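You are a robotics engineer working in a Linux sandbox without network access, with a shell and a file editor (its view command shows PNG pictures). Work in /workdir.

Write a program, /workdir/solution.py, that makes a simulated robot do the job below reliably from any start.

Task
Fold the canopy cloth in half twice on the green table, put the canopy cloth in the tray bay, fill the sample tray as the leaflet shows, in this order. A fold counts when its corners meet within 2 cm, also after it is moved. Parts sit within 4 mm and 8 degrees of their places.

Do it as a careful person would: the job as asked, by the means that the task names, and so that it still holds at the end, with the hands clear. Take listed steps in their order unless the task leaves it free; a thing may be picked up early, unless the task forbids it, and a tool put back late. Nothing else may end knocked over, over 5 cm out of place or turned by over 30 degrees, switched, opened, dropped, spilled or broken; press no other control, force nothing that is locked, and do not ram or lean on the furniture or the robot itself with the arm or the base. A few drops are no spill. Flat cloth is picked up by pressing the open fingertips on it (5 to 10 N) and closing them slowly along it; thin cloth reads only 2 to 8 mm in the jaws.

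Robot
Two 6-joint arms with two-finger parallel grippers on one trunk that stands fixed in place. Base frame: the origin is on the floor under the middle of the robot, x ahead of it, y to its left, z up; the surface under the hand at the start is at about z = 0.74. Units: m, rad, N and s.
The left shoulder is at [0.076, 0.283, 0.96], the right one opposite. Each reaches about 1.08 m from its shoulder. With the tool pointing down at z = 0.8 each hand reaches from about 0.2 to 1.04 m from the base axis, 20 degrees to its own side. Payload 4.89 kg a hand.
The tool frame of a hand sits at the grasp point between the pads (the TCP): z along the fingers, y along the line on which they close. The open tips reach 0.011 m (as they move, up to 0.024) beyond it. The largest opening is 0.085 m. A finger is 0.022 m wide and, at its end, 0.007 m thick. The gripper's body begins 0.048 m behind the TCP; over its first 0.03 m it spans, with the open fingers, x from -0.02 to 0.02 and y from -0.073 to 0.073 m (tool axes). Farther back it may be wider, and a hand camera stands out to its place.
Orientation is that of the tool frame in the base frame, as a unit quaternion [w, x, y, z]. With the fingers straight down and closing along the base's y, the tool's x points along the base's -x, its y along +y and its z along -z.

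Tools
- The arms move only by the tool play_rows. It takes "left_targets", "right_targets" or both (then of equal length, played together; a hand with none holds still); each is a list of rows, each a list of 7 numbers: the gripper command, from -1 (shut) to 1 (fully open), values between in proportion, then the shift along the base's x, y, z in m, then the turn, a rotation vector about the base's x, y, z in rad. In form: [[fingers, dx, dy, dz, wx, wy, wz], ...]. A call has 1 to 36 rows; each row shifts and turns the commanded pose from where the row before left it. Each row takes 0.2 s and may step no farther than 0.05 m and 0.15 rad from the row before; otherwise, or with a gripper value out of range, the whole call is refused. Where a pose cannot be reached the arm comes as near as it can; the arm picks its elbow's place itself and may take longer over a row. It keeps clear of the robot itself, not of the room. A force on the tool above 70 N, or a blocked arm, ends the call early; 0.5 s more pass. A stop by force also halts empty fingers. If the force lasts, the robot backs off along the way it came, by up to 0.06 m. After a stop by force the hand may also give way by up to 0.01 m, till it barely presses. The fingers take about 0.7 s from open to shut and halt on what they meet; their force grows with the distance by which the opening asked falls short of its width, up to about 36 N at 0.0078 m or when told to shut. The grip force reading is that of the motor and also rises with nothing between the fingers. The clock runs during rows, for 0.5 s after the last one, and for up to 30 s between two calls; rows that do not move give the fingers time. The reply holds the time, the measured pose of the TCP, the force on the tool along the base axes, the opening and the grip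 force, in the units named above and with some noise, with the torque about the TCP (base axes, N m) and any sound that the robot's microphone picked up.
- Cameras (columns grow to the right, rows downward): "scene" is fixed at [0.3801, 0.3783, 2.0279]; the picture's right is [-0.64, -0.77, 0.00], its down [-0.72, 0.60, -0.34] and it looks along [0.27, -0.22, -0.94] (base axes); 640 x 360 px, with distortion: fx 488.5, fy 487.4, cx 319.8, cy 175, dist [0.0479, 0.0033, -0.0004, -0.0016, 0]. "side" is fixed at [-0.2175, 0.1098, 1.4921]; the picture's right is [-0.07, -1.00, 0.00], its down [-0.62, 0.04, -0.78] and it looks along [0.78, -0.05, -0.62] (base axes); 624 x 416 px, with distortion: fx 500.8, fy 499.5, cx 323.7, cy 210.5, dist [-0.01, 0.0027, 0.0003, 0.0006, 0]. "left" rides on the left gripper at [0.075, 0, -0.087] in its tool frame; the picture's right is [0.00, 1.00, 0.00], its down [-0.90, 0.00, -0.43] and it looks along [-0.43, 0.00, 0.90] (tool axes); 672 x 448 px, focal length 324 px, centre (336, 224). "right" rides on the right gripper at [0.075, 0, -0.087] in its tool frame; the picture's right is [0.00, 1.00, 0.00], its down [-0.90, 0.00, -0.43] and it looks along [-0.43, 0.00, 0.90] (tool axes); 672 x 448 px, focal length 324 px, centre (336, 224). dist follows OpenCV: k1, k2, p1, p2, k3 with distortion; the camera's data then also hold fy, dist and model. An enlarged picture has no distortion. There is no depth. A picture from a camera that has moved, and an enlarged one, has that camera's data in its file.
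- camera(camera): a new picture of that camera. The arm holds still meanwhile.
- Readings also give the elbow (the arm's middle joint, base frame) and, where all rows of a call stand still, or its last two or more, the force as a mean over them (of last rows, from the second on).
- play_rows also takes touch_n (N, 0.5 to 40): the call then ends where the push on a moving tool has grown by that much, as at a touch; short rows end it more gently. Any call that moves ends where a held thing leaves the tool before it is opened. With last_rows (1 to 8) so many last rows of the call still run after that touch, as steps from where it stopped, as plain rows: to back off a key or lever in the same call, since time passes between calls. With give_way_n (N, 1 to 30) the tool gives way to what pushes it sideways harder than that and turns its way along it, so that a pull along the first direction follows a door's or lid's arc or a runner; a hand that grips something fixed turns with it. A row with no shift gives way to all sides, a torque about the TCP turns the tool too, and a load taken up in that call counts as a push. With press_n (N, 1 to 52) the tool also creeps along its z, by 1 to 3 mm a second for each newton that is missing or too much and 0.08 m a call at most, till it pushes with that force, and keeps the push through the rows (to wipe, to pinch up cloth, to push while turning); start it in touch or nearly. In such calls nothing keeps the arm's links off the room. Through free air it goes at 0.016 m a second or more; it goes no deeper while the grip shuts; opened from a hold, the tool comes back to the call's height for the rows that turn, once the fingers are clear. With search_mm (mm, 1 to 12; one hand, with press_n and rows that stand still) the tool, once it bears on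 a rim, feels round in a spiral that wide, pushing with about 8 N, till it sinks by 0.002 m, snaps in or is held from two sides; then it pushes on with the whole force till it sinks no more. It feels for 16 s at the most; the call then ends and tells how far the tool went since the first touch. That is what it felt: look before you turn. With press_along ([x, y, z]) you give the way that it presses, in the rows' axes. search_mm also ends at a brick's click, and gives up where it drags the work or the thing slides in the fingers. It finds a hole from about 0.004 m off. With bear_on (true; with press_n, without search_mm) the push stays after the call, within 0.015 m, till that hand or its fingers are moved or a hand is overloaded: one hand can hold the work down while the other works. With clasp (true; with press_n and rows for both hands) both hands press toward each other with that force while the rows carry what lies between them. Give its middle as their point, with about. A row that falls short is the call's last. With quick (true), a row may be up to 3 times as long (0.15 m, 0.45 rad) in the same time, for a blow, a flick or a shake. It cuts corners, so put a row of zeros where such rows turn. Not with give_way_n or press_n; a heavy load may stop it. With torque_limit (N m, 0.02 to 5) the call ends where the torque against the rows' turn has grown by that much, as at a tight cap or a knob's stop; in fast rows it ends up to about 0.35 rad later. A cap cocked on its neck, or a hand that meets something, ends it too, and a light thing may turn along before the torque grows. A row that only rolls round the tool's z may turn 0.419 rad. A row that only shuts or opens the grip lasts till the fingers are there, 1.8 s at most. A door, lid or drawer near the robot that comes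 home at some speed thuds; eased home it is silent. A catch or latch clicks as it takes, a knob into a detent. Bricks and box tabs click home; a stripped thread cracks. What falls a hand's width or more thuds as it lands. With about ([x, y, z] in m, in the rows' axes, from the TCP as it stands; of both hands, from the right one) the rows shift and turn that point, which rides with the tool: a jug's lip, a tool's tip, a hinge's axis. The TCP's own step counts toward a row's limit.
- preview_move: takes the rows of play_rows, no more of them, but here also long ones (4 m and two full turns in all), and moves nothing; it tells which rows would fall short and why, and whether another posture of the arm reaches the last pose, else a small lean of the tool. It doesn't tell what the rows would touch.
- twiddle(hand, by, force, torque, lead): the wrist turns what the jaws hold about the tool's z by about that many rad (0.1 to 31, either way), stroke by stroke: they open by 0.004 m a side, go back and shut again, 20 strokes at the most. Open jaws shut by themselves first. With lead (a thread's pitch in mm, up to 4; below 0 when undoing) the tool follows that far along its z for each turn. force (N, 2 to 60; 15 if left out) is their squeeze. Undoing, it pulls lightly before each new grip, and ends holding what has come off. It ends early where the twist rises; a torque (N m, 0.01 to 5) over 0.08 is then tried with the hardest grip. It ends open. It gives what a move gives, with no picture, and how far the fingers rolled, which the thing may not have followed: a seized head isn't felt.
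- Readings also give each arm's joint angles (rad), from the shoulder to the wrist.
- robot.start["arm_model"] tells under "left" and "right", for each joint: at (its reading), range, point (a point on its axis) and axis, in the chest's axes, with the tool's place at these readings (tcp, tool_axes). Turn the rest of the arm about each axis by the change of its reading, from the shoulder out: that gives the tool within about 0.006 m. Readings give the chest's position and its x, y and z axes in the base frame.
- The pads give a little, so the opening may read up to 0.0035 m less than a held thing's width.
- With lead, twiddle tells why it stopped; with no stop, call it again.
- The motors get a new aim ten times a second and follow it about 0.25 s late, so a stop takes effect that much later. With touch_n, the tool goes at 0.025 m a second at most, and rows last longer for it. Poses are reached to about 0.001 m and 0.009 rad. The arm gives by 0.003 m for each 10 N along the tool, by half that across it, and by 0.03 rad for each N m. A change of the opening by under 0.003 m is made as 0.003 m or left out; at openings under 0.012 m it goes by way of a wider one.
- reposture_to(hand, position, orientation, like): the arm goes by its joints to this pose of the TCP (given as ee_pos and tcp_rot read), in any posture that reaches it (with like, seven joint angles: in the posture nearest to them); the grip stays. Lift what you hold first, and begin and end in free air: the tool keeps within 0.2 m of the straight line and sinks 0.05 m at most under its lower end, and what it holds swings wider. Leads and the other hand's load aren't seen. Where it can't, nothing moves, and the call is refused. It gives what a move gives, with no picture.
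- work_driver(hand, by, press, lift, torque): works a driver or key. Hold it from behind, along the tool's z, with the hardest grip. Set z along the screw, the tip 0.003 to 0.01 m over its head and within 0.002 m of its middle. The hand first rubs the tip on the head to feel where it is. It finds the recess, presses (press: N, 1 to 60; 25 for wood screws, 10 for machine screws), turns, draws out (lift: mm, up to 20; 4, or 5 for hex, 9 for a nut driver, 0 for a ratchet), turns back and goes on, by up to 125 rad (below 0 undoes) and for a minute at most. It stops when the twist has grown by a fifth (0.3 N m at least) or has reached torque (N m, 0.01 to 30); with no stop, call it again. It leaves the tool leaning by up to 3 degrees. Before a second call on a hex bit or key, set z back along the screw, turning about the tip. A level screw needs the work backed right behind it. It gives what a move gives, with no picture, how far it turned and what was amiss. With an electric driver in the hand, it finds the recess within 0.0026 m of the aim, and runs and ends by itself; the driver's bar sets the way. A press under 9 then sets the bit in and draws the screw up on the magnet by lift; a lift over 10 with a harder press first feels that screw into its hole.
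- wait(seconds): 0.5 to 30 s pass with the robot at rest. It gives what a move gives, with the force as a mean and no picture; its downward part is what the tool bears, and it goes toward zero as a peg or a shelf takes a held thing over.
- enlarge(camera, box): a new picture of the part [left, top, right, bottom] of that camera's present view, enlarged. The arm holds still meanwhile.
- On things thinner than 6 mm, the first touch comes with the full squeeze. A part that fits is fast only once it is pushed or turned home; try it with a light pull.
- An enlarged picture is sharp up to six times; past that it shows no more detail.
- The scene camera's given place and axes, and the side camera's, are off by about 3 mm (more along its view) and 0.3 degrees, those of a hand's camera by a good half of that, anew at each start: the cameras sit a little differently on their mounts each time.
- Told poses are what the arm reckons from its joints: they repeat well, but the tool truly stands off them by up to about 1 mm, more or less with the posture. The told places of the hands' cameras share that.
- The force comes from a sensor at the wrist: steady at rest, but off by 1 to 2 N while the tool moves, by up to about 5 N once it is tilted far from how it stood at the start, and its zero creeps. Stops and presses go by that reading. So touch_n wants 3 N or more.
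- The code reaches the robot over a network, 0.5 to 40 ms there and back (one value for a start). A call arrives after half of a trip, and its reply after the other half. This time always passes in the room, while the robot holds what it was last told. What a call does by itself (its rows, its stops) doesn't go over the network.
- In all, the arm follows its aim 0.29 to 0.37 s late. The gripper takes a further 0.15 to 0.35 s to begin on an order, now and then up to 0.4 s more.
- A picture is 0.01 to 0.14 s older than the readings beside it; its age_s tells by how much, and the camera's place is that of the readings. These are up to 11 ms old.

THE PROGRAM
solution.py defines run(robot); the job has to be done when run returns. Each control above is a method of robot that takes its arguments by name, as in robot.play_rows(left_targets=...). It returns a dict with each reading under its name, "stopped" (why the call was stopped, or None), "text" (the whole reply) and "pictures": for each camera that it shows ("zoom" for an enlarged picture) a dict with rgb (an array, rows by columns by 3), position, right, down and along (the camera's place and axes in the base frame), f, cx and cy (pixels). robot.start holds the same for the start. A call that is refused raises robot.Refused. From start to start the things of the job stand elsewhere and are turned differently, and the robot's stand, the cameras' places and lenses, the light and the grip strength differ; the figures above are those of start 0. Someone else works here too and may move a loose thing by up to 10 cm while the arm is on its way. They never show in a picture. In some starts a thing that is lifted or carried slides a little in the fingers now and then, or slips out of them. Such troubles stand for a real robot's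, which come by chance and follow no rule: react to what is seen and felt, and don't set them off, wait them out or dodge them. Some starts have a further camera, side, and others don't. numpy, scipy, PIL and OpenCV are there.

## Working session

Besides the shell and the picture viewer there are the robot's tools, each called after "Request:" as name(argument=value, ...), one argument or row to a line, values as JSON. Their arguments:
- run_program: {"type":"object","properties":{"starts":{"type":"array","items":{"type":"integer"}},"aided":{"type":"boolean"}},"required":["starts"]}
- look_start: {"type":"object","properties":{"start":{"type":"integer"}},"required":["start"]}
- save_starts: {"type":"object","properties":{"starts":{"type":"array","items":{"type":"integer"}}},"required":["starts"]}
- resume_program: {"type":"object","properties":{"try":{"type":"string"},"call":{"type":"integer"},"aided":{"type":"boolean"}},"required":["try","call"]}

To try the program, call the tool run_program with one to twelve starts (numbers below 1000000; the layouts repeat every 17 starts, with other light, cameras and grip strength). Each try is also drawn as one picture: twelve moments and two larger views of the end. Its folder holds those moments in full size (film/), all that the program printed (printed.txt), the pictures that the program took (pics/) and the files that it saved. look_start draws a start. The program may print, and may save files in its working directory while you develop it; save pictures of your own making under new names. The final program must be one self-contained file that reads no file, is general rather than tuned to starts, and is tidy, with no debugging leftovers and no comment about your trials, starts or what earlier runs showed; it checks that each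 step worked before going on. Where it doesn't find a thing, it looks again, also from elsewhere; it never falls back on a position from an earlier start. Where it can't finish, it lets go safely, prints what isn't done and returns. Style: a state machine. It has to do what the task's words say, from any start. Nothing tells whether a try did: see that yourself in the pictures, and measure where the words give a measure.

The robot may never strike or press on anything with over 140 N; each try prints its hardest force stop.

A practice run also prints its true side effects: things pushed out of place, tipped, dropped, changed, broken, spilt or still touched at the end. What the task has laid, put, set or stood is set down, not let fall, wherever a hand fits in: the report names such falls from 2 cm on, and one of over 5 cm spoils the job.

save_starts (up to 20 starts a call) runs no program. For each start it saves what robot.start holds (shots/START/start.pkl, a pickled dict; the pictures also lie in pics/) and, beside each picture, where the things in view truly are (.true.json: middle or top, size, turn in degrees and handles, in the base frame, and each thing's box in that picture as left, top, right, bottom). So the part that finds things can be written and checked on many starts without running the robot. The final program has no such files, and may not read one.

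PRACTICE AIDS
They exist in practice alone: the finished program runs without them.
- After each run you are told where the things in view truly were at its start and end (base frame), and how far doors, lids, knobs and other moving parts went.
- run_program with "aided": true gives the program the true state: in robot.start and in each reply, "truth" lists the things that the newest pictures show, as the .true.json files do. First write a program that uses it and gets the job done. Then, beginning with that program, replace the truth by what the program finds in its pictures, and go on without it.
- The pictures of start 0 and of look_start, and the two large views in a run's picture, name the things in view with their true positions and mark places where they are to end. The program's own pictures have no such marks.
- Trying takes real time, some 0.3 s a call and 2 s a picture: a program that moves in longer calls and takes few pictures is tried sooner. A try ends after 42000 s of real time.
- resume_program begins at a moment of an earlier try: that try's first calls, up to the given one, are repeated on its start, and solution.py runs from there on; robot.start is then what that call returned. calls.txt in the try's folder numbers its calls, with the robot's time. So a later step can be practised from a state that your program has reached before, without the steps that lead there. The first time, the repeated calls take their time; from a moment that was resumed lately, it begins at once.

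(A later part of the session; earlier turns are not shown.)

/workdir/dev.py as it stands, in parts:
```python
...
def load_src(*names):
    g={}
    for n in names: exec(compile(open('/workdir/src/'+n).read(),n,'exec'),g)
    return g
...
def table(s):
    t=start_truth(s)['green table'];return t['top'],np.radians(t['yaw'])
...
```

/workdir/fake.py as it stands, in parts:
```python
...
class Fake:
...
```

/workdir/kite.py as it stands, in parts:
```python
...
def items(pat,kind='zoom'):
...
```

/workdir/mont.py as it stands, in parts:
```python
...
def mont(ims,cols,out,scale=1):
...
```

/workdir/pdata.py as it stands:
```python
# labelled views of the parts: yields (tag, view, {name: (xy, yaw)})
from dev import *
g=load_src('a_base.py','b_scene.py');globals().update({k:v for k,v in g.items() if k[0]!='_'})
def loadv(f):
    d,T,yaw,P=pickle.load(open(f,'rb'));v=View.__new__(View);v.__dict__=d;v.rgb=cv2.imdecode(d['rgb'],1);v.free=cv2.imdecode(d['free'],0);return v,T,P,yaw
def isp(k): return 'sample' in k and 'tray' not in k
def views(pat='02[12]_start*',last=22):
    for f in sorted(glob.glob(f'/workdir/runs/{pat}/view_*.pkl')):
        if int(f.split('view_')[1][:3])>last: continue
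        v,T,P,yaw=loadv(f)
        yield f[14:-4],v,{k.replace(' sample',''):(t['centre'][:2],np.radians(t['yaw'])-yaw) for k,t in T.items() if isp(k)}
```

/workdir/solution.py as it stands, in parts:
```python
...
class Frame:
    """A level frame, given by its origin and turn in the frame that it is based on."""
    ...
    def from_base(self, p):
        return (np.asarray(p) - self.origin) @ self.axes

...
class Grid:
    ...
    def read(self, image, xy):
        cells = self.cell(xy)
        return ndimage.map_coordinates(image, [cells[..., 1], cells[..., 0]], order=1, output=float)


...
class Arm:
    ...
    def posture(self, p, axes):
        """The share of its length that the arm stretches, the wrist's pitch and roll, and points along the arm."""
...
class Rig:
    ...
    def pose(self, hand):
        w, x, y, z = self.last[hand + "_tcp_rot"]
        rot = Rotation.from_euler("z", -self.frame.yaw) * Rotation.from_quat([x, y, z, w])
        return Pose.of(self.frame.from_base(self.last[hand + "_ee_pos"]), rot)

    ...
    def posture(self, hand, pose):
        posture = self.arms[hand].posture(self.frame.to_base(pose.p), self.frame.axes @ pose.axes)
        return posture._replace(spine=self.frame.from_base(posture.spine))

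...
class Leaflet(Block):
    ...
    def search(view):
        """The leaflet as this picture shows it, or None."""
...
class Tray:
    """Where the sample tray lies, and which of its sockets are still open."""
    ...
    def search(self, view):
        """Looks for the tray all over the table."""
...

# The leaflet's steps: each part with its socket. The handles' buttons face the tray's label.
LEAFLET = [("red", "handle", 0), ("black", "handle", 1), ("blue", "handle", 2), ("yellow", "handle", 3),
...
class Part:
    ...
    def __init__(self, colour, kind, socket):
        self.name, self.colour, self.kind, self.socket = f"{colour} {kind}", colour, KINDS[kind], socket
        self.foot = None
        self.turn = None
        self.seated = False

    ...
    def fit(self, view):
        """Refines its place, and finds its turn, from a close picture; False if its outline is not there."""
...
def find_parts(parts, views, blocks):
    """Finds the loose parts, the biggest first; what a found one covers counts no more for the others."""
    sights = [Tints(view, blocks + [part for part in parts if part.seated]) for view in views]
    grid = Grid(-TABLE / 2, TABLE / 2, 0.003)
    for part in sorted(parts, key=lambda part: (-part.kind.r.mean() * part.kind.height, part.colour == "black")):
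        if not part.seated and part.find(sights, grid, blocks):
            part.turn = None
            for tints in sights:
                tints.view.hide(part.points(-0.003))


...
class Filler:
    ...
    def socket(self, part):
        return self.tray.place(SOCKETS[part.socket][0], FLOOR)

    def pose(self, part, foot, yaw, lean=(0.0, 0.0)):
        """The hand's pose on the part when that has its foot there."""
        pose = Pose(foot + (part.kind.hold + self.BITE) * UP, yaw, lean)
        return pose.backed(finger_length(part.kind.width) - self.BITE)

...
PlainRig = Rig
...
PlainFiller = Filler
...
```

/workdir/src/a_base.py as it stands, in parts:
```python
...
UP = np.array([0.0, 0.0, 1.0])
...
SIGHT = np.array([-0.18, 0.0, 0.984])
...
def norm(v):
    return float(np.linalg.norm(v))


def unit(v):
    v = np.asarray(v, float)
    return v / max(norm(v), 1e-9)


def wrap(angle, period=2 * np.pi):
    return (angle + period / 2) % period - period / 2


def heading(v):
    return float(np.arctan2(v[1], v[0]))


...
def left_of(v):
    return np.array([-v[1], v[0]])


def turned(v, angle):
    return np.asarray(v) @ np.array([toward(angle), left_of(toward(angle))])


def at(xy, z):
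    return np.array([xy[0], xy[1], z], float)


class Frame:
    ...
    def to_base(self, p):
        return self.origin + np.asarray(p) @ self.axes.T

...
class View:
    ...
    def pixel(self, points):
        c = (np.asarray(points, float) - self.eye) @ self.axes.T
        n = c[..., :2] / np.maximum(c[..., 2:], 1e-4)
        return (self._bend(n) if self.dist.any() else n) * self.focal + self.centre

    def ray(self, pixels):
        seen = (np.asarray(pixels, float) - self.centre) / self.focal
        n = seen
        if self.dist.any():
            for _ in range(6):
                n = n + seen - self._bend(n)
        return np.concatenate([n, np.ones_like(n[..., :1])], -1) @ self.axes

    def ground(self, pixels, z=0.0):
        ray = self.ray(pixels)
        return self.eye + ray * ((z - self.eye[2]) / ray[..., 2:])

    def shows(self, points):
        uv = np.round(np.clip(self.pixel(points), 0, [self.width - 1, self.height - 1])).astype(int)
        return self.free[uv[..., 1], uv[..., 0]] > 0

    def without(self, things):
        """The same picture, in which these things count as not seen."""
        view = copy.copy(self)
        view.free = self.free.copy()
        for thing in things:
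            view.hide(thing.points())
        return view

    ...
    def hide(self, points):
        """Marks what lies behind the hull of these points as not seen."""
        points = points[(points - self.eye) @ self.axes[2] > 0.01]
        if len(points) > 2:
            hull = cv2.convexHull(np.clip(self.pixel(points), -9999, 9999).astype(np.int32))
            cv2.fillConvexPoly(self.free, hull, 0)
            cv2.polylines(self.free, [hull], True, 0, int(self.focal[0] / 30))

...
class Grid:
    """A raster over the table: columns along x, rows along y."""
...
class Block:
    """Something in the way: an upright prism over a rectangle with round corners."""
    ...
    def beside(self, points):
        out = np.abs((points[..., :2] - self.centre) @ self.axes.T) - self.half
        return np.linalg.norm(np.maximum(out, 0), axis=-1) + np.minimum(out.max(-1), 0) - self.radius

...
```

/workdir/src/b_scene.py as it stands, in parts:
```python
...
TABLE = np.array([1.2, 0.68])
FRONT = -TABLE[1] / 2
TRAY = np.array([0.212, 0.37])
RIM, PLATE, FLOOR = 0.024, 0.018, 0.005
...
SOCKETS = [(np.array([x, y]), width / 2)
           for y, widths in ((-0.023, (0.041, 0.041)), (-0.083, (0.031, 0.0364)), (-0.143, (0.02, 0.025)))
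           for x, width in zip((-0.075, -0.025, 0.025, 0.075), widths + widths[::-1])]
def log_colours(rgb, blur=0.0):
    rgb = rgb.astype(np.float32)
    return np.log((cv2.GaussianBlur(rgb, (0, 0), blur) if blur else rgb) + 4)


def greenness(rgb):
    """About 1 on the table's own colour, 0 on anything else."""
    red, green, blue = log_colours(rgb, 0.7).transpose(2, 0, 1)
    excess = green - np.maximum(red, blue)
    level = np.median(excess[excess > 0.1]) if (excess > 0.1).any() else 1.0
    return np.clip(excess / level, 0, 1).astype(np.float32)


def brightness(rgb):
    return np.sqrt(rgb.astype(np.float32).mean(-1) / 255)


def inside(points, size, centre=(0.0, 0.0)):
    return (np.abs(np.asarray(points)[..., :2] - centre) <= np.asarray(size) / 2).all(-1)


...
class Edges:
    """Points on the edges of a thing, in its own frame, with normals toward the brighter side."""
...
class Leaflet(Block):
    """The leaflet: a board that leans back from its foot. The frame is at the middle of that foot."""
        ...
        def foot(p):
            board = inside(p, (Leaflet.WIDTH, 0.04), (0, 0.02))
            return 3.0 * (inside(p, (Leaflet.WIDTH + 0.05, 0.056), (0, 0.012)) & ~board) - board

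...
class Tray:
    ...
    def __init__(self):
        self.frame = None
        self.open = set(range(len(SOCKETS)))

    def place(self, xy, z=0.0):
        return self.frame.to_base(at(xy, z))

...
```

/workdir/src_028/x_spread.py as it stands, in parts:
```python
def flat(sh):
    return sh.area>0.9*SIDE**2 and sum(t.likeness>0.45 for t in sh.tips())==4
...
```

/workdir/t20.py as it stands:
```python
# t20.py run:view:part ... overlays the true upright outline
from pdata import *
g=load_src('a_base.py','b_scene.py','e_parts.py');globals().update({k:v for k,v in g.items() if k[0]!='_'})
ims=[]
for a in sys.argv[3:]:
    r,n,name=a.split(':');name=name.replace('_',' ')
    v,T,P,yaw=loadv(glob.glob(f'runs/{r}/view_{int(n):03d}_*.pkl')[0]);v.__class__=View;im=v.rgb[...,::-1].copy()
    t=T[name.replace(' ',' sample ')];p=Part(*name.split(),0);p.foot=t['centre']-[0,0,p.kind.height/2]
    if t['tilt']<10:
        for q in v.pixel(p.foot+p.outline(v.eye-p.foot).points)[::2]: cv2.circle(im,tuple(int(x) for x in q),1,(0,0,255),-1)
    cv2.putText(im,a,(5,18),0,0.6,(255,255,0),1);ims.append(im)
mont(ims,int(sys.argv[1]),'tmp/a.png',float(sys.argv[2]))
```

View /workdir/tmp/a.png

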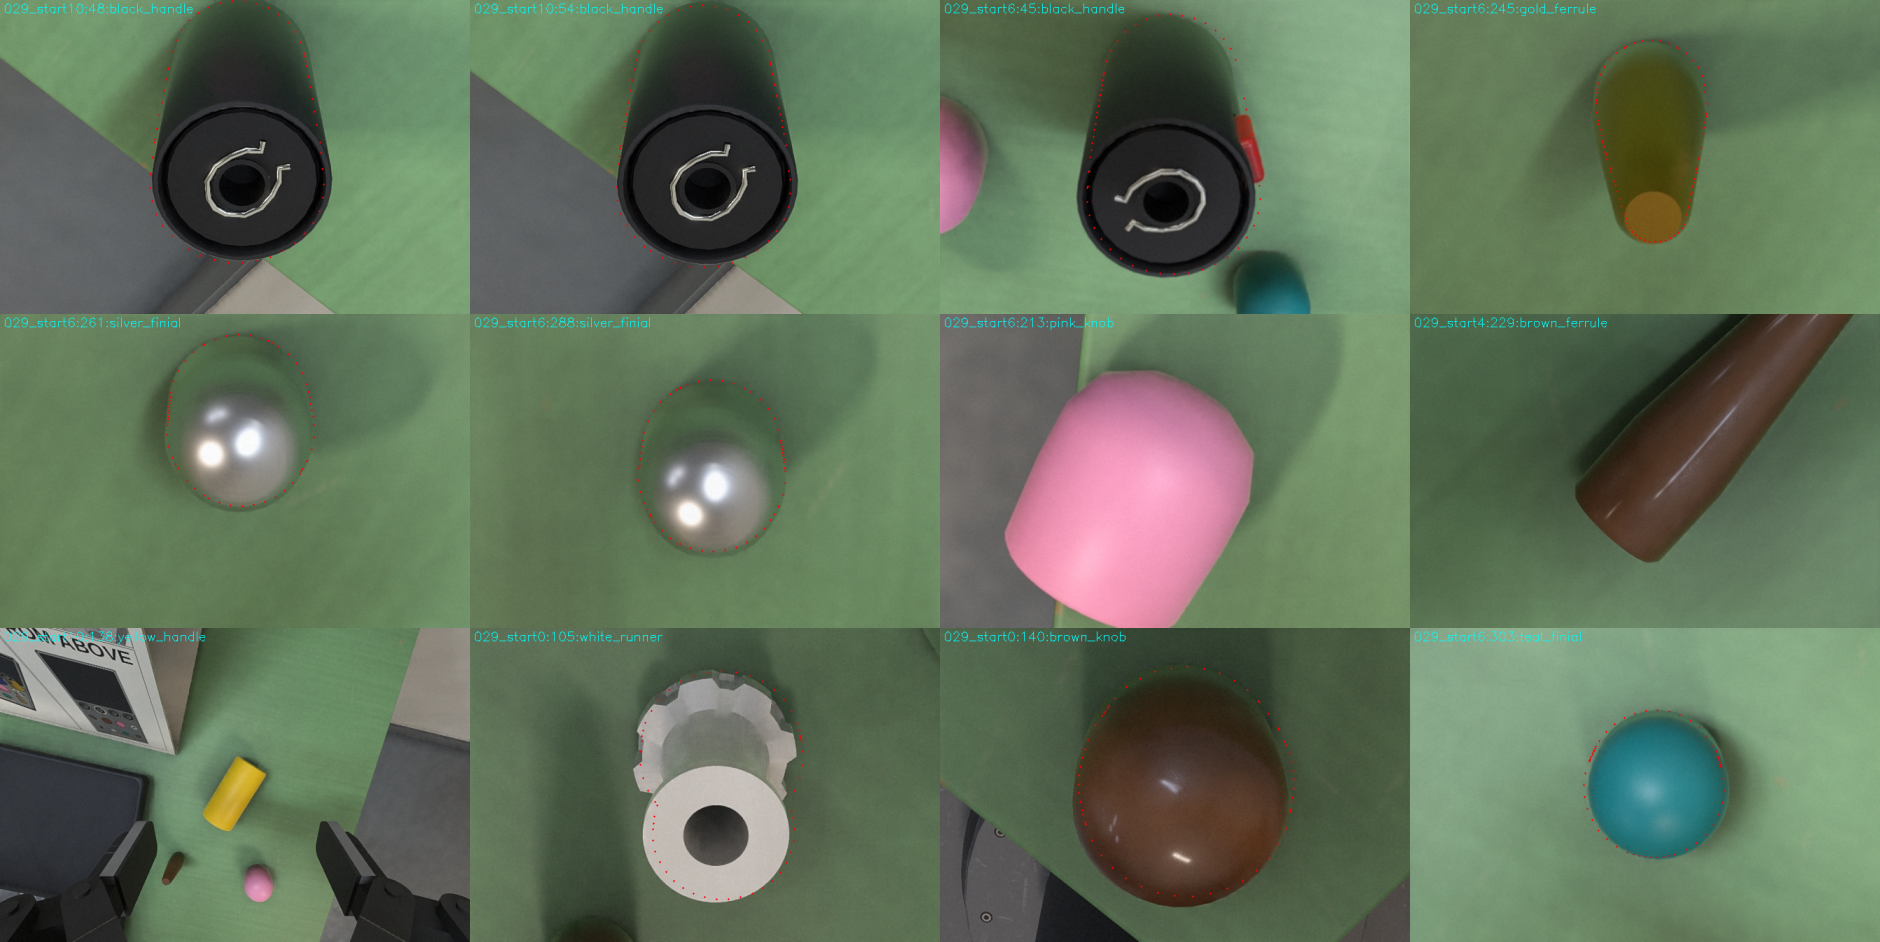

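```bash
cd /workdir
cat > t21.py <<'E'
from fake import *
g={};exec(compile(open('/workdir/solution.py').read(),'solution.py','exec'),g);globals().update({k:v for k,v in g.items() if k[0]!='_'})
os.chdir('/workdir/tmp')
for n in (5,0,4,6):
    rig=PlainRig(Fake(n,None));rig.frame=Frame(*table(n));T=Tray();T.frame=Frame([.225,-.118,0],0);F=PlainFiller(rig,T)
    print(n,rig.frame.from_base(rig.arms['right'].root))
    for p in F.parts:
        s=F.socket(p);print('  ',p.name,[round(rig.posture('right',F.pose(p,s+[0,0,z],np.pi/2)).stretch,3) for z in (0,.04,.1)],end='')
    print()
E
python3 t21.py; python3 t20.py 3 0.9 029_start10:147:yellow_handle 029_start10:155:yellow_handle 029_start10:146:yellow_handle 029_start4:244:brown_ferrule 029_start0:182:brown_ferrule 029_start0:184:brown_ferrule 2>&1 | tail -1; ls runs/029_start10/view_1[345]* runs/029_start0/view_1[78]*
```

```text
5 [ 1.064 -0.151  0.22 ]
   red handle [0.993, 1.0, 1.016]   black handle [0.931, 0.939, 0.956]   blue handle [0.87, 0.878, 0.896]   yellow handle [0.809, 0.818, 0.837]   black runner [0.991, 0.997, 1.01]   white runner [0.806, 0.813, 0.829]   brown knob [0.927, 0.933, 0.946]   pink knob [0.866, 0.872, 0.885]   brown ferrule [0.996, 1.001, 1.013]   gold ferrule [0.812, 0.819, 0.833]   silver finial [0.934, 0.939, 0.952]   teal finial [0.873, 0.878, 0.892]
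0 [ 1.015 -0.2    0.22 ]
   red handle [0.934, 0.942, 0.959]   black handle [0.873, 0.882, 0.899]   blue handle [0.812, 0.821, 0.84]   yellow handle [0.751, 0.761, 0.781]   black runner [0.928, 0.934, 0.948]   white runner [0.743, 0.751, 0.768]   brown knob [0.864, 0.87, 0.884]   pink knob [0.803, 0.809, 0.823]   brown ferrule [0.929, 0.935, 0.948]   gold ferrule [0.744, 0.751, 0.767]   silver finial [0.867, 0.873, 0.886]   teal finial [0.805, 0.811, 0.826]
4 [ 0.58 -0.88  0.22]
   red handle [0.92, 0.928, 0.945]   black handle [0.891, 0.899, 0.916]   blue handle [0.864, 0.873, 0.891]   yellow handle [0.841, 0.85, 0.868]   black runner [0.853, 0.86, 0.875]   white runner [0.767, 0.775, 0.792]   brown knob [0.819, 0.825, 0.84]   pink knob [0.791, 0.797, 0.812]   brown ferrule [0.79, 0.796, 0.811]   gold ferrule [0.698, 0.705, 0.722]   silver finial [0.755, 0.761, 0.777]   teal finial [0.724, 0.731, 0.747]
6 [ 0.48 -0.88  0.22]
   red handle [0.864, 0.873, 0.89]   black handle [0.841, 0.849, 0.868]   blue handle [0.821, 0.83, 0.848]   yellow handle [0.804, 0.813, 0.832]   black runner [0.793, 0.8, 0.817]   white runner [0.728, 0.736, 0.754]   brown knob [0.765, 0.772, 0.787]   pink knob [0.744, 0.75, 0.766]   brown ferrule [0.725, 0.732, 0.748]   gold ferrule [0.654, 0.662, 0.68]   silver finial [0.697, 0.704, 0.72]   teal finial [0.673, 0.68, 0.697]
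runs/029_start0/view_170_right.pkl
runs/029_start0/view_178_right.pkl
runs/029_start0/view_180_right.pkl
runs/029_start0/view_182_right.pkl
runs/029_start0/view_184_right.pkl
runs/029_start0/view_186_right.pkl
runs/029_start0/view_188_right.pkl
runs/029_start10/view_132_right.pkl
runs/029_start10/view_134_right.pkl
runs/029_start10/view_136_right.pkl
runs/029_start10/view_138_right.pkl
runs/029_start10/view_140_right.pkl
runs/029_start10/view_142_right.pkl
runs/029_start10/view_144_right.pkl
runs/029_start10/view_146_right.pkl
runs/029_start10/view_147_right.pkl
runs/029_start10/view_149_right.pkl
runs/029_start10/view_151_right.pkl
runs/029_start10/view_153_right.pkl
runs/029_start10/view_155_right.pkl
runs/029_start10/view_157_right.pkl
runs/029_start10/view_159_right.pkl
```

```bash
cd /workdir && python3 - <<'E'
from pdata import *
fs=['029_start10/view_147_right','029_start0/view_182_right','029_start0/view_186_right','029_start3/view_222_right','029_start3/view_107_right','029_start3/view_084_right']
ims=[]
for f in fs:
    c=glob.glob('runs/'+f[:-9]+f[-9:-7]+'*.pkl'); f2='runs/'+f+'.pkl'
    v=loadv(f2 if os.path.exists(f2) else c[0])[0];ims.append(v.rgb[...,::-1].copy())
mont(ims,3,'tmp/a.png',0.95)
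E
```

```text
(no output)
```

View /workdir/tmp/a.png

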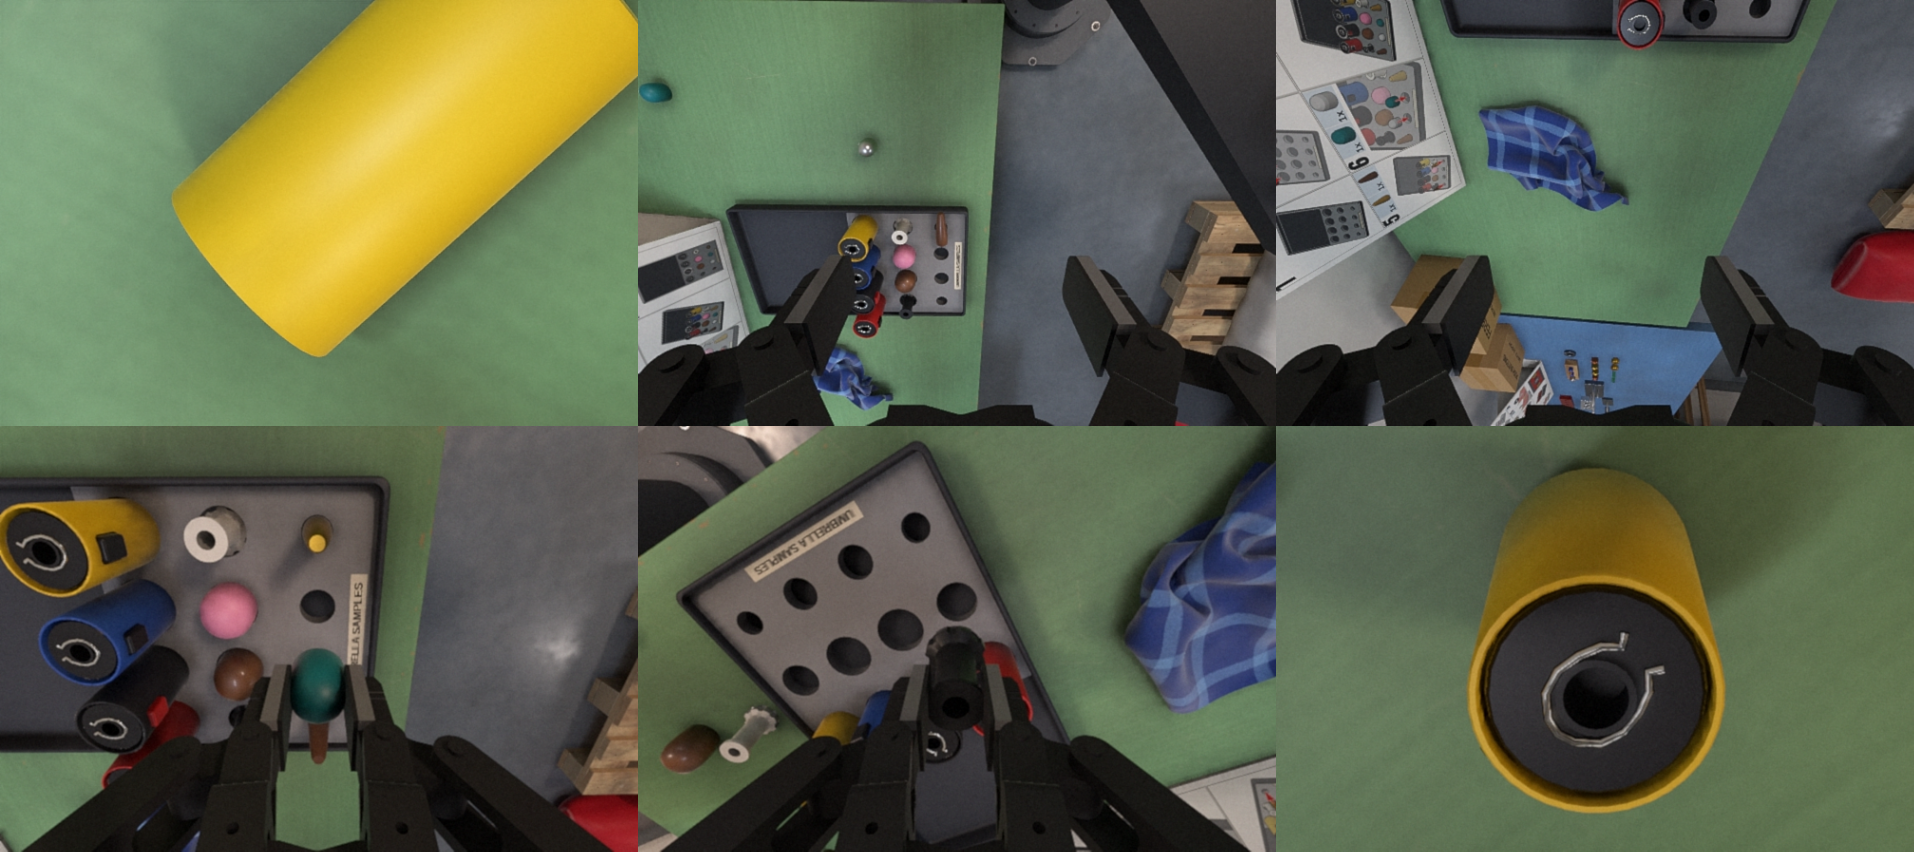

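```bash
cd /workdir && cp -r src src_029 && cat > src/e_parts.py <<'E'


# ---------------------------------------------------------------- seeing the parts

class Kind:
    """A sort of part: convex pieces of (height, radius) in mm, how far down the fingertips go, and its symmetry."""

    def __init__(self, pieces, hold, period=None):
        self.pieces = [np.vstack([Edges.ring((0, 0), r, z, 32).points for z, r in piece]) / 1000 for piece in pieces]
        self.z, self.r = np.vstack(pieces).T / 1000
        self.height, self.radius, self.hold, self.period = self.z[-1], self.r.max(), hold, period
        self.width = 2 * max(np.interp(hold, self.z, self.r), self.r[self.z >= hold].max())
        self.skin = np.vstack([Edges.ring((0, 0), np.interp(z, self.z, self.r), z, 12).points
                               for z in np.union1d(self.z, np.linspace(0, self.height, 8))])


KINDS = {
    "handle": Kind([[(0, 19.3), (1, 20), (60, 20), (78, 19.4)]], 0.055, 2 * np.pi),
    "runner": Kind([[(0, 14), (2, 15), (7, 15), (12, 10)], [(14, 9), (41, 9)], [(42, 11.2), (45, 11.2)]], 0.028, np.pi / 4),
    "knob": Kind([[(0, 15), (3, 16.3), (13, 17.7), (18, 18), (25, 17), (31, 13.7), (36, 7.5), (38, 1)]], 0.0135),
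    "ferrule": Kind([[(0, 9), (2, 9.5), (10, 9.5), (25, 8), (55, 4.3)]], 0.016),
    "finial": Kind([[(0, 11.5), (2, 12), (17, 12), (22, 10.8), (26, 8.3), (29, 4.3), (30, 1)]], 0.012),
}

# Bounds of log(red / green), log(blue / green) and log(brightness), each less that of the table.
COLOURS = {
    "red": [(0.9, 3.0), (-0.4, 0.5), (-3.0, 0.2)],
    "black": [(-0.25, 0.35), (-0.25, 0.5), (-4.0, -0.9)],
    "blue": [(-1.0, 0.1), (0.55, 2.0), (-2.0, 0.3)],
    "yellow": [(0.25, 0.7), (-3.0, -0.6), (-1.2, 0.5)],
    "white": [(0.1, 0.4), (0.05, 0.42), (-0.6, 2.0)],
    "brown": [(0.35, 0.8), (-0.4, 0.28), (-1.6, 0.2)],
    "pink": [(0.5, 0.95), (0.33, 0.8), (-0.6, 1.0)],
    "gold": [(0.1, 0.7), (-3.0, -0.5), (-1.8, 0.3)],
    "silver": [(0.1, 0.4), (0.05, 0.45), (-0.7, 2.0)],
    "teal": [(-1.5, -0.2), (0.1, 0.55), (-1.2, 0.4)],
}

# The leaflet's steps: each part with its socket. The handles' buttons face the tray's label.
LEAFLET = [("red", "handle", 0), ("black", "handle", 1), ("blue", "handle", 2), ("yellow", "handle", 3),
           ("black", "runner", 4), ("white", "runner", 7), ("brown", "knob", 5), ("pink", "knob", 6),
           ("brown", "ferrule", 8), ("gold", "ferrule", 11), ("silver", "finial", 9), ("teal", "finial", 10)]
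BUTTON_HEADING = -np.pi / 2

# Half of the wire clip on a handle's top, whose closed end points to the button.
CLIP = np.array([(8.5, 0), (7.5, 4), (4.5, 6.5), (1, 7.3), (-3.5, 6.5), (-6.5, 4.7), (-8.3, 3), (-10.3, 4.5)]) / 1000


class Tints:
    """What a view shows: where the table or the tray's plate is bare, and where something strange covers them."""

    def __init__(self, view, tray, things=()):
        self.view = view.without(things)
        self.shades = np.sqrt(cv2.GaussianBlur(view.rgb.astype(np.float32), (0, 0), 1.0) / 255)
        green, colours = greenness(view.rgb), log_colours(view.rgb, 0.7)
        pixels = np.stack(np.meshgrid(np.arange(view.width), np.arange(view.height)), -1)
        if (green > 0.7).mean() > 0.05:
            tray.table_colour = np.median(colours[green > 0.7], 0)
        red, mid, blue = (colours - tray.table_colour).transpose(2, 0, 1)
        self.values = np.stack([red - mid, blue - mid, (red + mid + blue) / 3], -1)
        plate, vague = self._on_tray(tray, pixels)
        on_table = inside(view.ground(pixels), TABLE - 0.008) & (view.ray(pixels)[..., 2] < 0)
        self.judged = (on_table & ~vague | (green > 0.7)).astype(np.float32)
        self.bare = np.maximum(green * (self.values[..., 2] > -1.0), plate) * self.judged
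        self.strange = self.judged - self.bare

    def _on_tray(self, tray, pixels):
        """The pixels that show the bare plate, and those of the tray on which a part would not stand out."""
        spots = tray.frame.from_base(self.view.ground(pixels, PLATE))[..., :2]
        over = inside(spots, TRAY + 0.008) | inside(tray.frame.from_base(self.view.ground(pixels)), TRAY + 0.004)
        label = inside(spots, (0.103, 0.018), (0, -0.171))
        plain = inside(spots, (0.186, 0.172), (0, -0.086)) & ~label
        for centre, radius in SOCKETS:
            plain[over] &= np.linalg.norm(spots[over] - centre, axis=-1) > radius + 0.002
        sample = self.values[plain & (self.view.free > 0)]
        off = self.values - (np.median(sample, 0) if len(sample) > 200 else [0.25, 0.28, -0.2])
        tint = np.hypot(off[..., 0], off[..., 1])
        clear = (tint > 0.3 + 0.25 * label) | (off[..., 2] > 0.3) & ~label
        cloth = (spots[..., 1] > -0.005) & (off[..., 1] - off[..., 0] > 0.15)
        return plain & (tint < 0.2) & (np.abs(off[..., 2] + 0.25) < 0.55), over & (cloth | ~plain & ~clear)

    def match(self, colour):
        low, high = np.array(COLOURS[colour], np.float32).T
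        return cv2.inRange(self.values, low, high) / np.float32(255) * self.strange

    def strange_area(self, centre, reach):
        """How much of the table around centre is covered by something unknown."""
        grid = Grid(centre[:2] - reach, centre[:2] + reach, 0.002)
        points = grid.points()
        covered = self.view.shows(points) & (self.view.sample(points, self.strange) > 0.7) & inside(points, TABLE - 0.03)
        return ndimage.binary_opening(covered, iterations=2).sum() * grid.step ** 2


class Part:
    """One of the samples: where its foot is, if that is known, where its axis points, and how it is turned."""

    SLIDING, TUMBLING = np.array([1, 1, 0, 0, 0]), np.ones(5)

    def __init__(self, colour, kind, socket):
        self.name, self.colour, self.kind, self.socket = f"{colour} {kind}", colour, KINDS[kind], socket
        self.foot, self.axes, self.turn = None, np.eye(3), None
        self.seated = False
        self.not_at = []

    def placed(self, points):
        return self.foot + np.asarray(points) @ self.axes.T

    def points(self):
        return self.placed(self.kind.skin)

    def middle(self):
        return self.placed(0.45 * self.kind.height * UP)

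    def tilt(self):
        return float(np.arccos(np.clip(self.axes[2, 2], -1, 1)))

    def block(self):
        span = self.kind.height * self.axes[:2, 2]
        return Block(self.foot[:2] + span / 2, (norm(span), 0.0), self.points()[:, 2].max(), heading(span), self.kind.radius)

    def posed(self, middle, axes):
        """A copy of the part with its middle there."""
        part = copy.copy(self)
        part.foot, part.axes, part.turn = middle - 0.45 * self.kind.height * axes[:, 2], axes, None
        return part

    def standing(self, foot):
        return self.posed(foot + 0.45 * self.kind.height * UP, np.eye(3))

    def inverted(self):
        return self.posed(self.placed(0.55 * self.kind.height * UP), self.axes * [1, -1, -1])

    def take_pose(self, other):
        self.foot, self.axes, self.turn = other.foot, other.axes, other.turn

    # -- fitting its outline

    def _nudged(self, change):
        """A copy that is shifted, and tipped so that its ends shift by as much, about its middle."""
        spin = Rotation.from_rotvec(self.axes[:, :2] @ change[3:] / (0.5 * self.kind.height))
        return self.posed(self.middle() + change[:3], spin.as_matrix() @ self.axes)

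    def _outline(self, view, spacing):
        """Points on its outline in the view, in its own axes, and their outward normals in the picture."""
        rims = []
        for piece in self.kind.pieces:
            pixels = view.pixel(self.placed(piece))
            order = cv2.convexHull(pixels.astype(np.float32), returnPoints=False)[:, 0]
            sides = pixels[np.roll(order, -1)] - pixels[order]
            lengths = np.linalg.norm(sides, axis=1) + 1e-9
            rims.append((piece[order], pixels[order], sides[:, ::-1] * [1, -1] / lengths[:, None], lengths))
        found = []
        for points, _, normals, lengths in rims:
            marks = np.interp(np.arange(0, lengths.sum(), spacing), np.cumsum([0, *lengths]), np.arange(len(lengths) + 1))
            k = marks.astype(int) % len(lengths)
            points = points[k] + (marks % 1)[:, None] * (np.roll(points, -1, 0) - points)[k]
            pixels = view.pixel(self.placed(points))[:, None]
            outer = np.all([((pixels - corners) * out).sum(-1).max(1) > -0.3 for _, corners, out, _ in rims], 0)
            found.append(np.hstack([points, normals[k]])[outer])
        return np.hsplit(np.vstack(found), [3])

    def _probe(self, tints, cover, reach):
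        """Across each point of its outline, how well the edge would fit at 81 steps; and the steps per change of pose."""
        view = tints.view
        scale = view.focal[0] / max((self.middle() - view.eye) @ view.axes[2], 0.05)
        points, normals = self._outline(view, 0.0015 * scale)
        pixels, step = view.pixel(self.placed(points)), scale * reach / 28
        probes = (pixels[:, None] + step * np.arange(-40, 41)[:, None] * normals[:, None]).astype(np.float32)
        shades, cover, free = (cv2.remap(image, probes, None, cv2.INTER_LINEAR) for image in (tints.shades, cover, view.free))
        blur = max(0.8, 1.0 / step)
        slope = np.linalg.norm(ndimage.gaussian_filter1d(shades, blur, 1, order=1), axis=-1) * blur
        edge = np.clip((slope - ndimage.gaussian_filter1d(slope, 3 * blur, 1)) / 0.008 - 0.25, 0, 1)
        edge = ndimage.gaussian_filter1d(ndimage.maximum_filter1d(edge, 5, 1), 1.5, 1)
        band = int(np.clip(0.003 * scale / step, 4, 12))
        region = ndimage.correlate1d(cover, [1 / band] * band + [0] + [-1 / band] * band, 1)
        seen = ndimage.minimum_filter1d(free, 9, 1)
        moves = [((view.pixel(self._nudged(1e-4 * way).placed(points)) - pixels) * normals).sum(1) for way in np.eye(5)]
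        return seen * (edge + 0.6 * region) / 1.6, seen[:, 40], np.array(moves) / (1e-4 * step)

    def fitted(self, sights, reaches, freedom):
        """A copy of the part whose outline fits these (Tints, cover) best, near its pose; and how well, 1 at best."""
        part, score, chance = self, 0.0, np.random.default_rng(0)
        for reach in reaches:
            merits, seen, moves = zip(*[part._probe(tints, cover, reach) for tints, cover in sights])
            merits, seen, moves = np.vstack(merits), np.concatenate(seen), np.hstack(moves)
            best, spread = np.zeros(5), 0.35 * reach * freedom
            for _ in range(4):
                changes = np.vstack([best, best + spread * chance.standard_normal((200, 5))])
                steps = np.clip(np.rint(40 + changes @ moves), 0, 80).astype(int)
                scores = merits[np.arange(len(merits)), steps].sum(1) / max(seen.sum(), 0.4 * len(seen))
                scores -= 0.02 * (np.linalg.norm(changes, axis=1) / reach) ** 2
                best, score, spread = changes[scores.argmax()], scores.max(), 0.45 * spread
            part = part._nudged(best)
        return part, float(score)

    def covers(self, sights):
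        """Each of these Tints with a picture of how likely the part is what it shows."""
        return [(tints, 0.4 * tints.strange + 0.6 * tints.match(self.colour)) for tints in sights]

    # -- finding it

    def _colour_score(self, sights, grid, levels, heights):
        """For each cell, how much of the part's colour shows at these heights over it: 1 at best, under 0 if bare."""
        total, weight = 0.0, 0.0
        near, wide = 0.4 * self.kind.radius / grid.step, int(6 * (self.kind.radius + self.kind.height / 4) / grid.step)
        for tints in sights:
            layers = np.dstack([tints.match(self.colour), tints.bare, tints.judged]) * tints.view.free[..., None]
            for z in heights:
                hits, bare, seen = tints.view.sample(grid.points() + (levels + z)[..., None] * UP, layers).transpose(2, 0, 1)
                total += cv2.GaussianBlur(hits - 0.7 * bare, (0, 0), near) - 2 * cv2.blur(hits, (wide, wide))
                weight += cv2.GaussianBlur(seen, (0, 0), near)
        return total / np.maximum(weight, len(heights))

    def find(self, sights, tray):
        """Puts the part, upright, where its colour and shape show best; False if they show nowhere."""
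        grid = Grid([-0.3, FRONT], TABLE / 2, 0.003)
        points, covers = grid.points(), self.covers(sights)
        levels = PLATE * (tray.block().beside(points) < 0)
        score = np.maximum(*(self._colour_score(sights, grid, levels, heights)
                             for heights in (np.array([0.3, 0.6, 0.9]) * self.kind.height, [self.kind.radius])))
        for spot in self.not_at:
            score[np.linalg.norm(points[..., :2] - spot[:2], axis=-1) < 0.025] = 0
        found = []
        for _ in range(4):
            _, top, _, cell = cv2.minMaxLoc(score)
            if top < 0.08:
                break
            part, shape = self.standing(at(grid.place(cell), levels[cell[::-1]])).fitted(covers, (0.02, 0.01), self.SLIDING)
            unmoved = self.foot is not None and norm(part.foot - self.foot) < 0.012
            found.append((top + shape + 0.3 * unmoved, len(found), part))
            score[np.linalg.norm(points[..., :2] - grid.place(cell), axis=-1) < 0.025] = 0
        self.foot = None
        if found:
            self.take_pose(max(found)[2])
        return bool(found)

    def examine(self, sights):
        """Finds how the part lies near its place from close pictures from several sides; gives how well that fits."""
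        covers = self.covers(sights)
        grid = Grid(self.middle()[:2] - 0.051, self.middle()[:2] + 0.051, 0.003)
        cells = np.array([grid.points(z) for z in np.arange(0.003, 0.08, 0.003)])
        votes = sum(tints.view.sample(cells.reshape(-1, cells.shape[2], 3), (cover - 2 * tints.bare) * tints.view.free)
                    for tints, cover in covers).reshape(cells.shape[:3])
        votes = ndimage.gaussian_filter(np.maximum(votes, 0) ** 2, 0.3 * self.kind.radius / grid.step)
        labels, _ = ndimage.label(votes >= 0.6 * votes.max())
        middle = cells[labels == labels.flat[votes.argmax()]].mean(0)
        starts = [Rotation.from_euler("yz", [tilt, 360 * k / count], degrees=True).as_matrix()
                  for tilt, count in ((0, 1), (45, 6), (90, 12), (135, 6), (180, 1)) for k in range(count)]
        parts = [self.posed(middle, axes) for axes in starts]
        for reaches, kept in (((0.014, 0.01), 7), ((0.01, 0.006, 0.004), 3), ((0.004, 0.003), 1)):
            fits = sorted((part.fitted(covers, reaches, self.TUMBLING) for part in parts), key=lambda fit: -fit[1])
            parts = [part for part, _ in fits[:kept]]
        self.take_pose(parts[0])
        return fits[0][1]

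    # -- its turn

    def clip_turn(self, view):
        """Where the wire clip on a handle's top points, and how clearly it shows."""
        half = np.vstack([np.linspace(a, b, 4) for a, b in zip(CLIP, CLIP[1:])])
        wire = np.vstack([half, half * [1, -1]])
        grid = Grid([-0.015] * 2, [0.015] * 2, 0.0002)
        top = cv2.GaussianBlur(view.sample(self.placed(grid.points(self.kind.height - 0.001)), brightness(view.rgb)), (0, 0), 1.5)
        shifts = Grid([-0.0024] * 2, [0.0024] * 2, 0.0003).points()[..., :2].reshape(-1, 1, 2)
        shine, turn = max((grid.read(top, shifts + turned(wire, turn)).mean(1).max(), turn)
                          for turn in np.radians(np.arange(0, 360, 1.5)))
        return turn, shine - np.median(top)

    def notch_turn(self, view):
        """Where one of the eight notches in a runner's foot points."""
        ring = Edges.ring(self.foot, 0.0138, self.foot[2] + 0.005, 192)
        angles = np.arctan2(ring.normals[:, 1], ring.normals[:, 0])
        facing = np.clip(np.cos(angles - heading(view.eye - self.foot)) + 0.5, 0, 1)
        shade = view.sample(ring.points[None], log_colours(view.rgb, 1.0))[0].mean(-1)
        shade = (shade - ndimage.uniform_filter1d(shade, 24, mode="wrap")) * facing
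        return float(np.angle(-shade @ np.exp(8j * angles))) / 8


def find_parts(parts, views, tray, things):
    """Finds the loose parts, the biggest first; what a found one covers counts no more for the others."""
    sights = [Tints(view, tray, things + [part for part in parts if part.seated]) for view in views]
    for part in sorted(parts, key=lambda part: (-part.kind.radius * part.kind.height, part.colour == "black")):
        if not part.seated and part.find(sights, tray):
            for tints in sights:
                tints.view.hide(part.middle() + 0.85 * (part.points() - part.middle()))
E
sed -i 's/        self.open = set(range(len(SOCKETS)))/        self.open = set(range(len(SOCKETS)))\n        self.table_colour = np.log([105.0, 140.0, 100.0])/' src/b_scene.py
cat > t22.py <<'E'
# close upright fits on the saved sight views
from pdata import *
import re,time
g=load_src('a_base.py','b_scene.py','e_parts.py');globals().update({k:v for k,v in g.items() if k[0]!='_'})
def truth_parts(T,yaw):
    P=[]
    for c,k,s in LEAFLET:
        t=T.get(f'{c} sample {k}')
        if t: p=Part(c,k,s);p.foot=t['centre']-[0,0,p.kind.height/2];p.foot[2]=0 if p.foot[2]<.003 else p.foot[2];p.turn=np.radians(t['yaw'])-yaw;p.tl=t['tilt'];P.append(p)
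    return P
def tray_of(T,yaw):
    tr=Tray();t=T['sample tray'];tr.frame=Frame(at(t['centre'],0),wrap(np.radians(t['yaw'])-yaw,np.pi));return tr
def leaflet_of(T,yaw):
    t=T['leaflet'];L=Frame(at(t['centre'],0),np.radians(t['yaw'])-yaw);return Leaflet(Frame(L.to_base([0,-.0965,0]),L.yaw))
def sights(pat):
    for d in sorted(glob.glob('runs/'+pat)):
        for l in open(d+'/notes.txt'):
            m=re.match(r'(\d+) \d+ SIGHT (\w+ \w+)',l)
            if m:
                v,T,H,yaw=loadv(f'{d}/view_{int(m[1]):03d}_right.pkl');v.__class__=View
                if v.focal[0]>400: yield d[5:]+':'+m[1],m[2],v,T,yaw
if __name__=='__main__':
  rng=np.random.default_rng(1);R={};ims=[]
  for tag,name,v,T,yaw in sights(sys.argv[1]):
    P=truth_parts(T,yaw);p=[q for q in P if q.name==name][0];tr=tray_of(T,yaw)
    c=p.covers([Tints(v,tr,[q for q in P if q is not p]+[leaflet_of(T,yaw)])]);E=[];t0=time.time()
    for k in range(4):
        q,s=p.standing(p.foot+at(rng.uniform(-.005,.005,2),0)).fitted(c,(.012,.005,.002),Part.SLIDING);E.append((q.foot-p.foot)[:2]*1000)
    E=np.array(E);w=unit((p.foot-v.eye)[:2]);e=np.median(E,0);x=''
    if 'handle' in name: a,sh=q.clip_turn(v);x='t%d sh%.2f'%(np.degrees(wrap(a-p.turn)),sh)
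    if 'runner' in name: x='t%d'%np.degrees(wrap(q.notch_turn(v)-p.turn,np.pi/4))
    R.setdefault(name,[]).append('%s%.1f,%.1f~%.1f s%.2f %s'%('LYING ' if p.tl>10 else '',e@w,e@left_of(w),np.abs(E-e).max(),s,x)+(' '+tag if np.abs(E-e).max()>.7 or norm(e)>2.6 else ''))
  for k in R: print(k,' | '.join(R[k]))
E
time python3 t22.py '029*'
```

```text
Traceback (most recent call last):
  File "/workdir/t22.py", line 26, in <module>
    c=p.covers([Tints(v,tr,[q for q in P if q is not p]+[leaflet_of(T,yaw)])]);E=[];t0=time.time()
                                                         ~~~~~~~~~~^^^^^^^
  File "/workdir/t22.py", line 14, in leaflet_of
    t=T['leaflet'];L=Frame(at(t['centre'],0),np.radians(t['yaw'])-yaw);return Leaflet(Frame(L.to_base([0,-.0965,0]),L.yaw))
      ~^^^^^^^^^^^
KeyError: 'leaflet'

real	0m12.807s
user	0m9.837s
sys	0m0.703s
```

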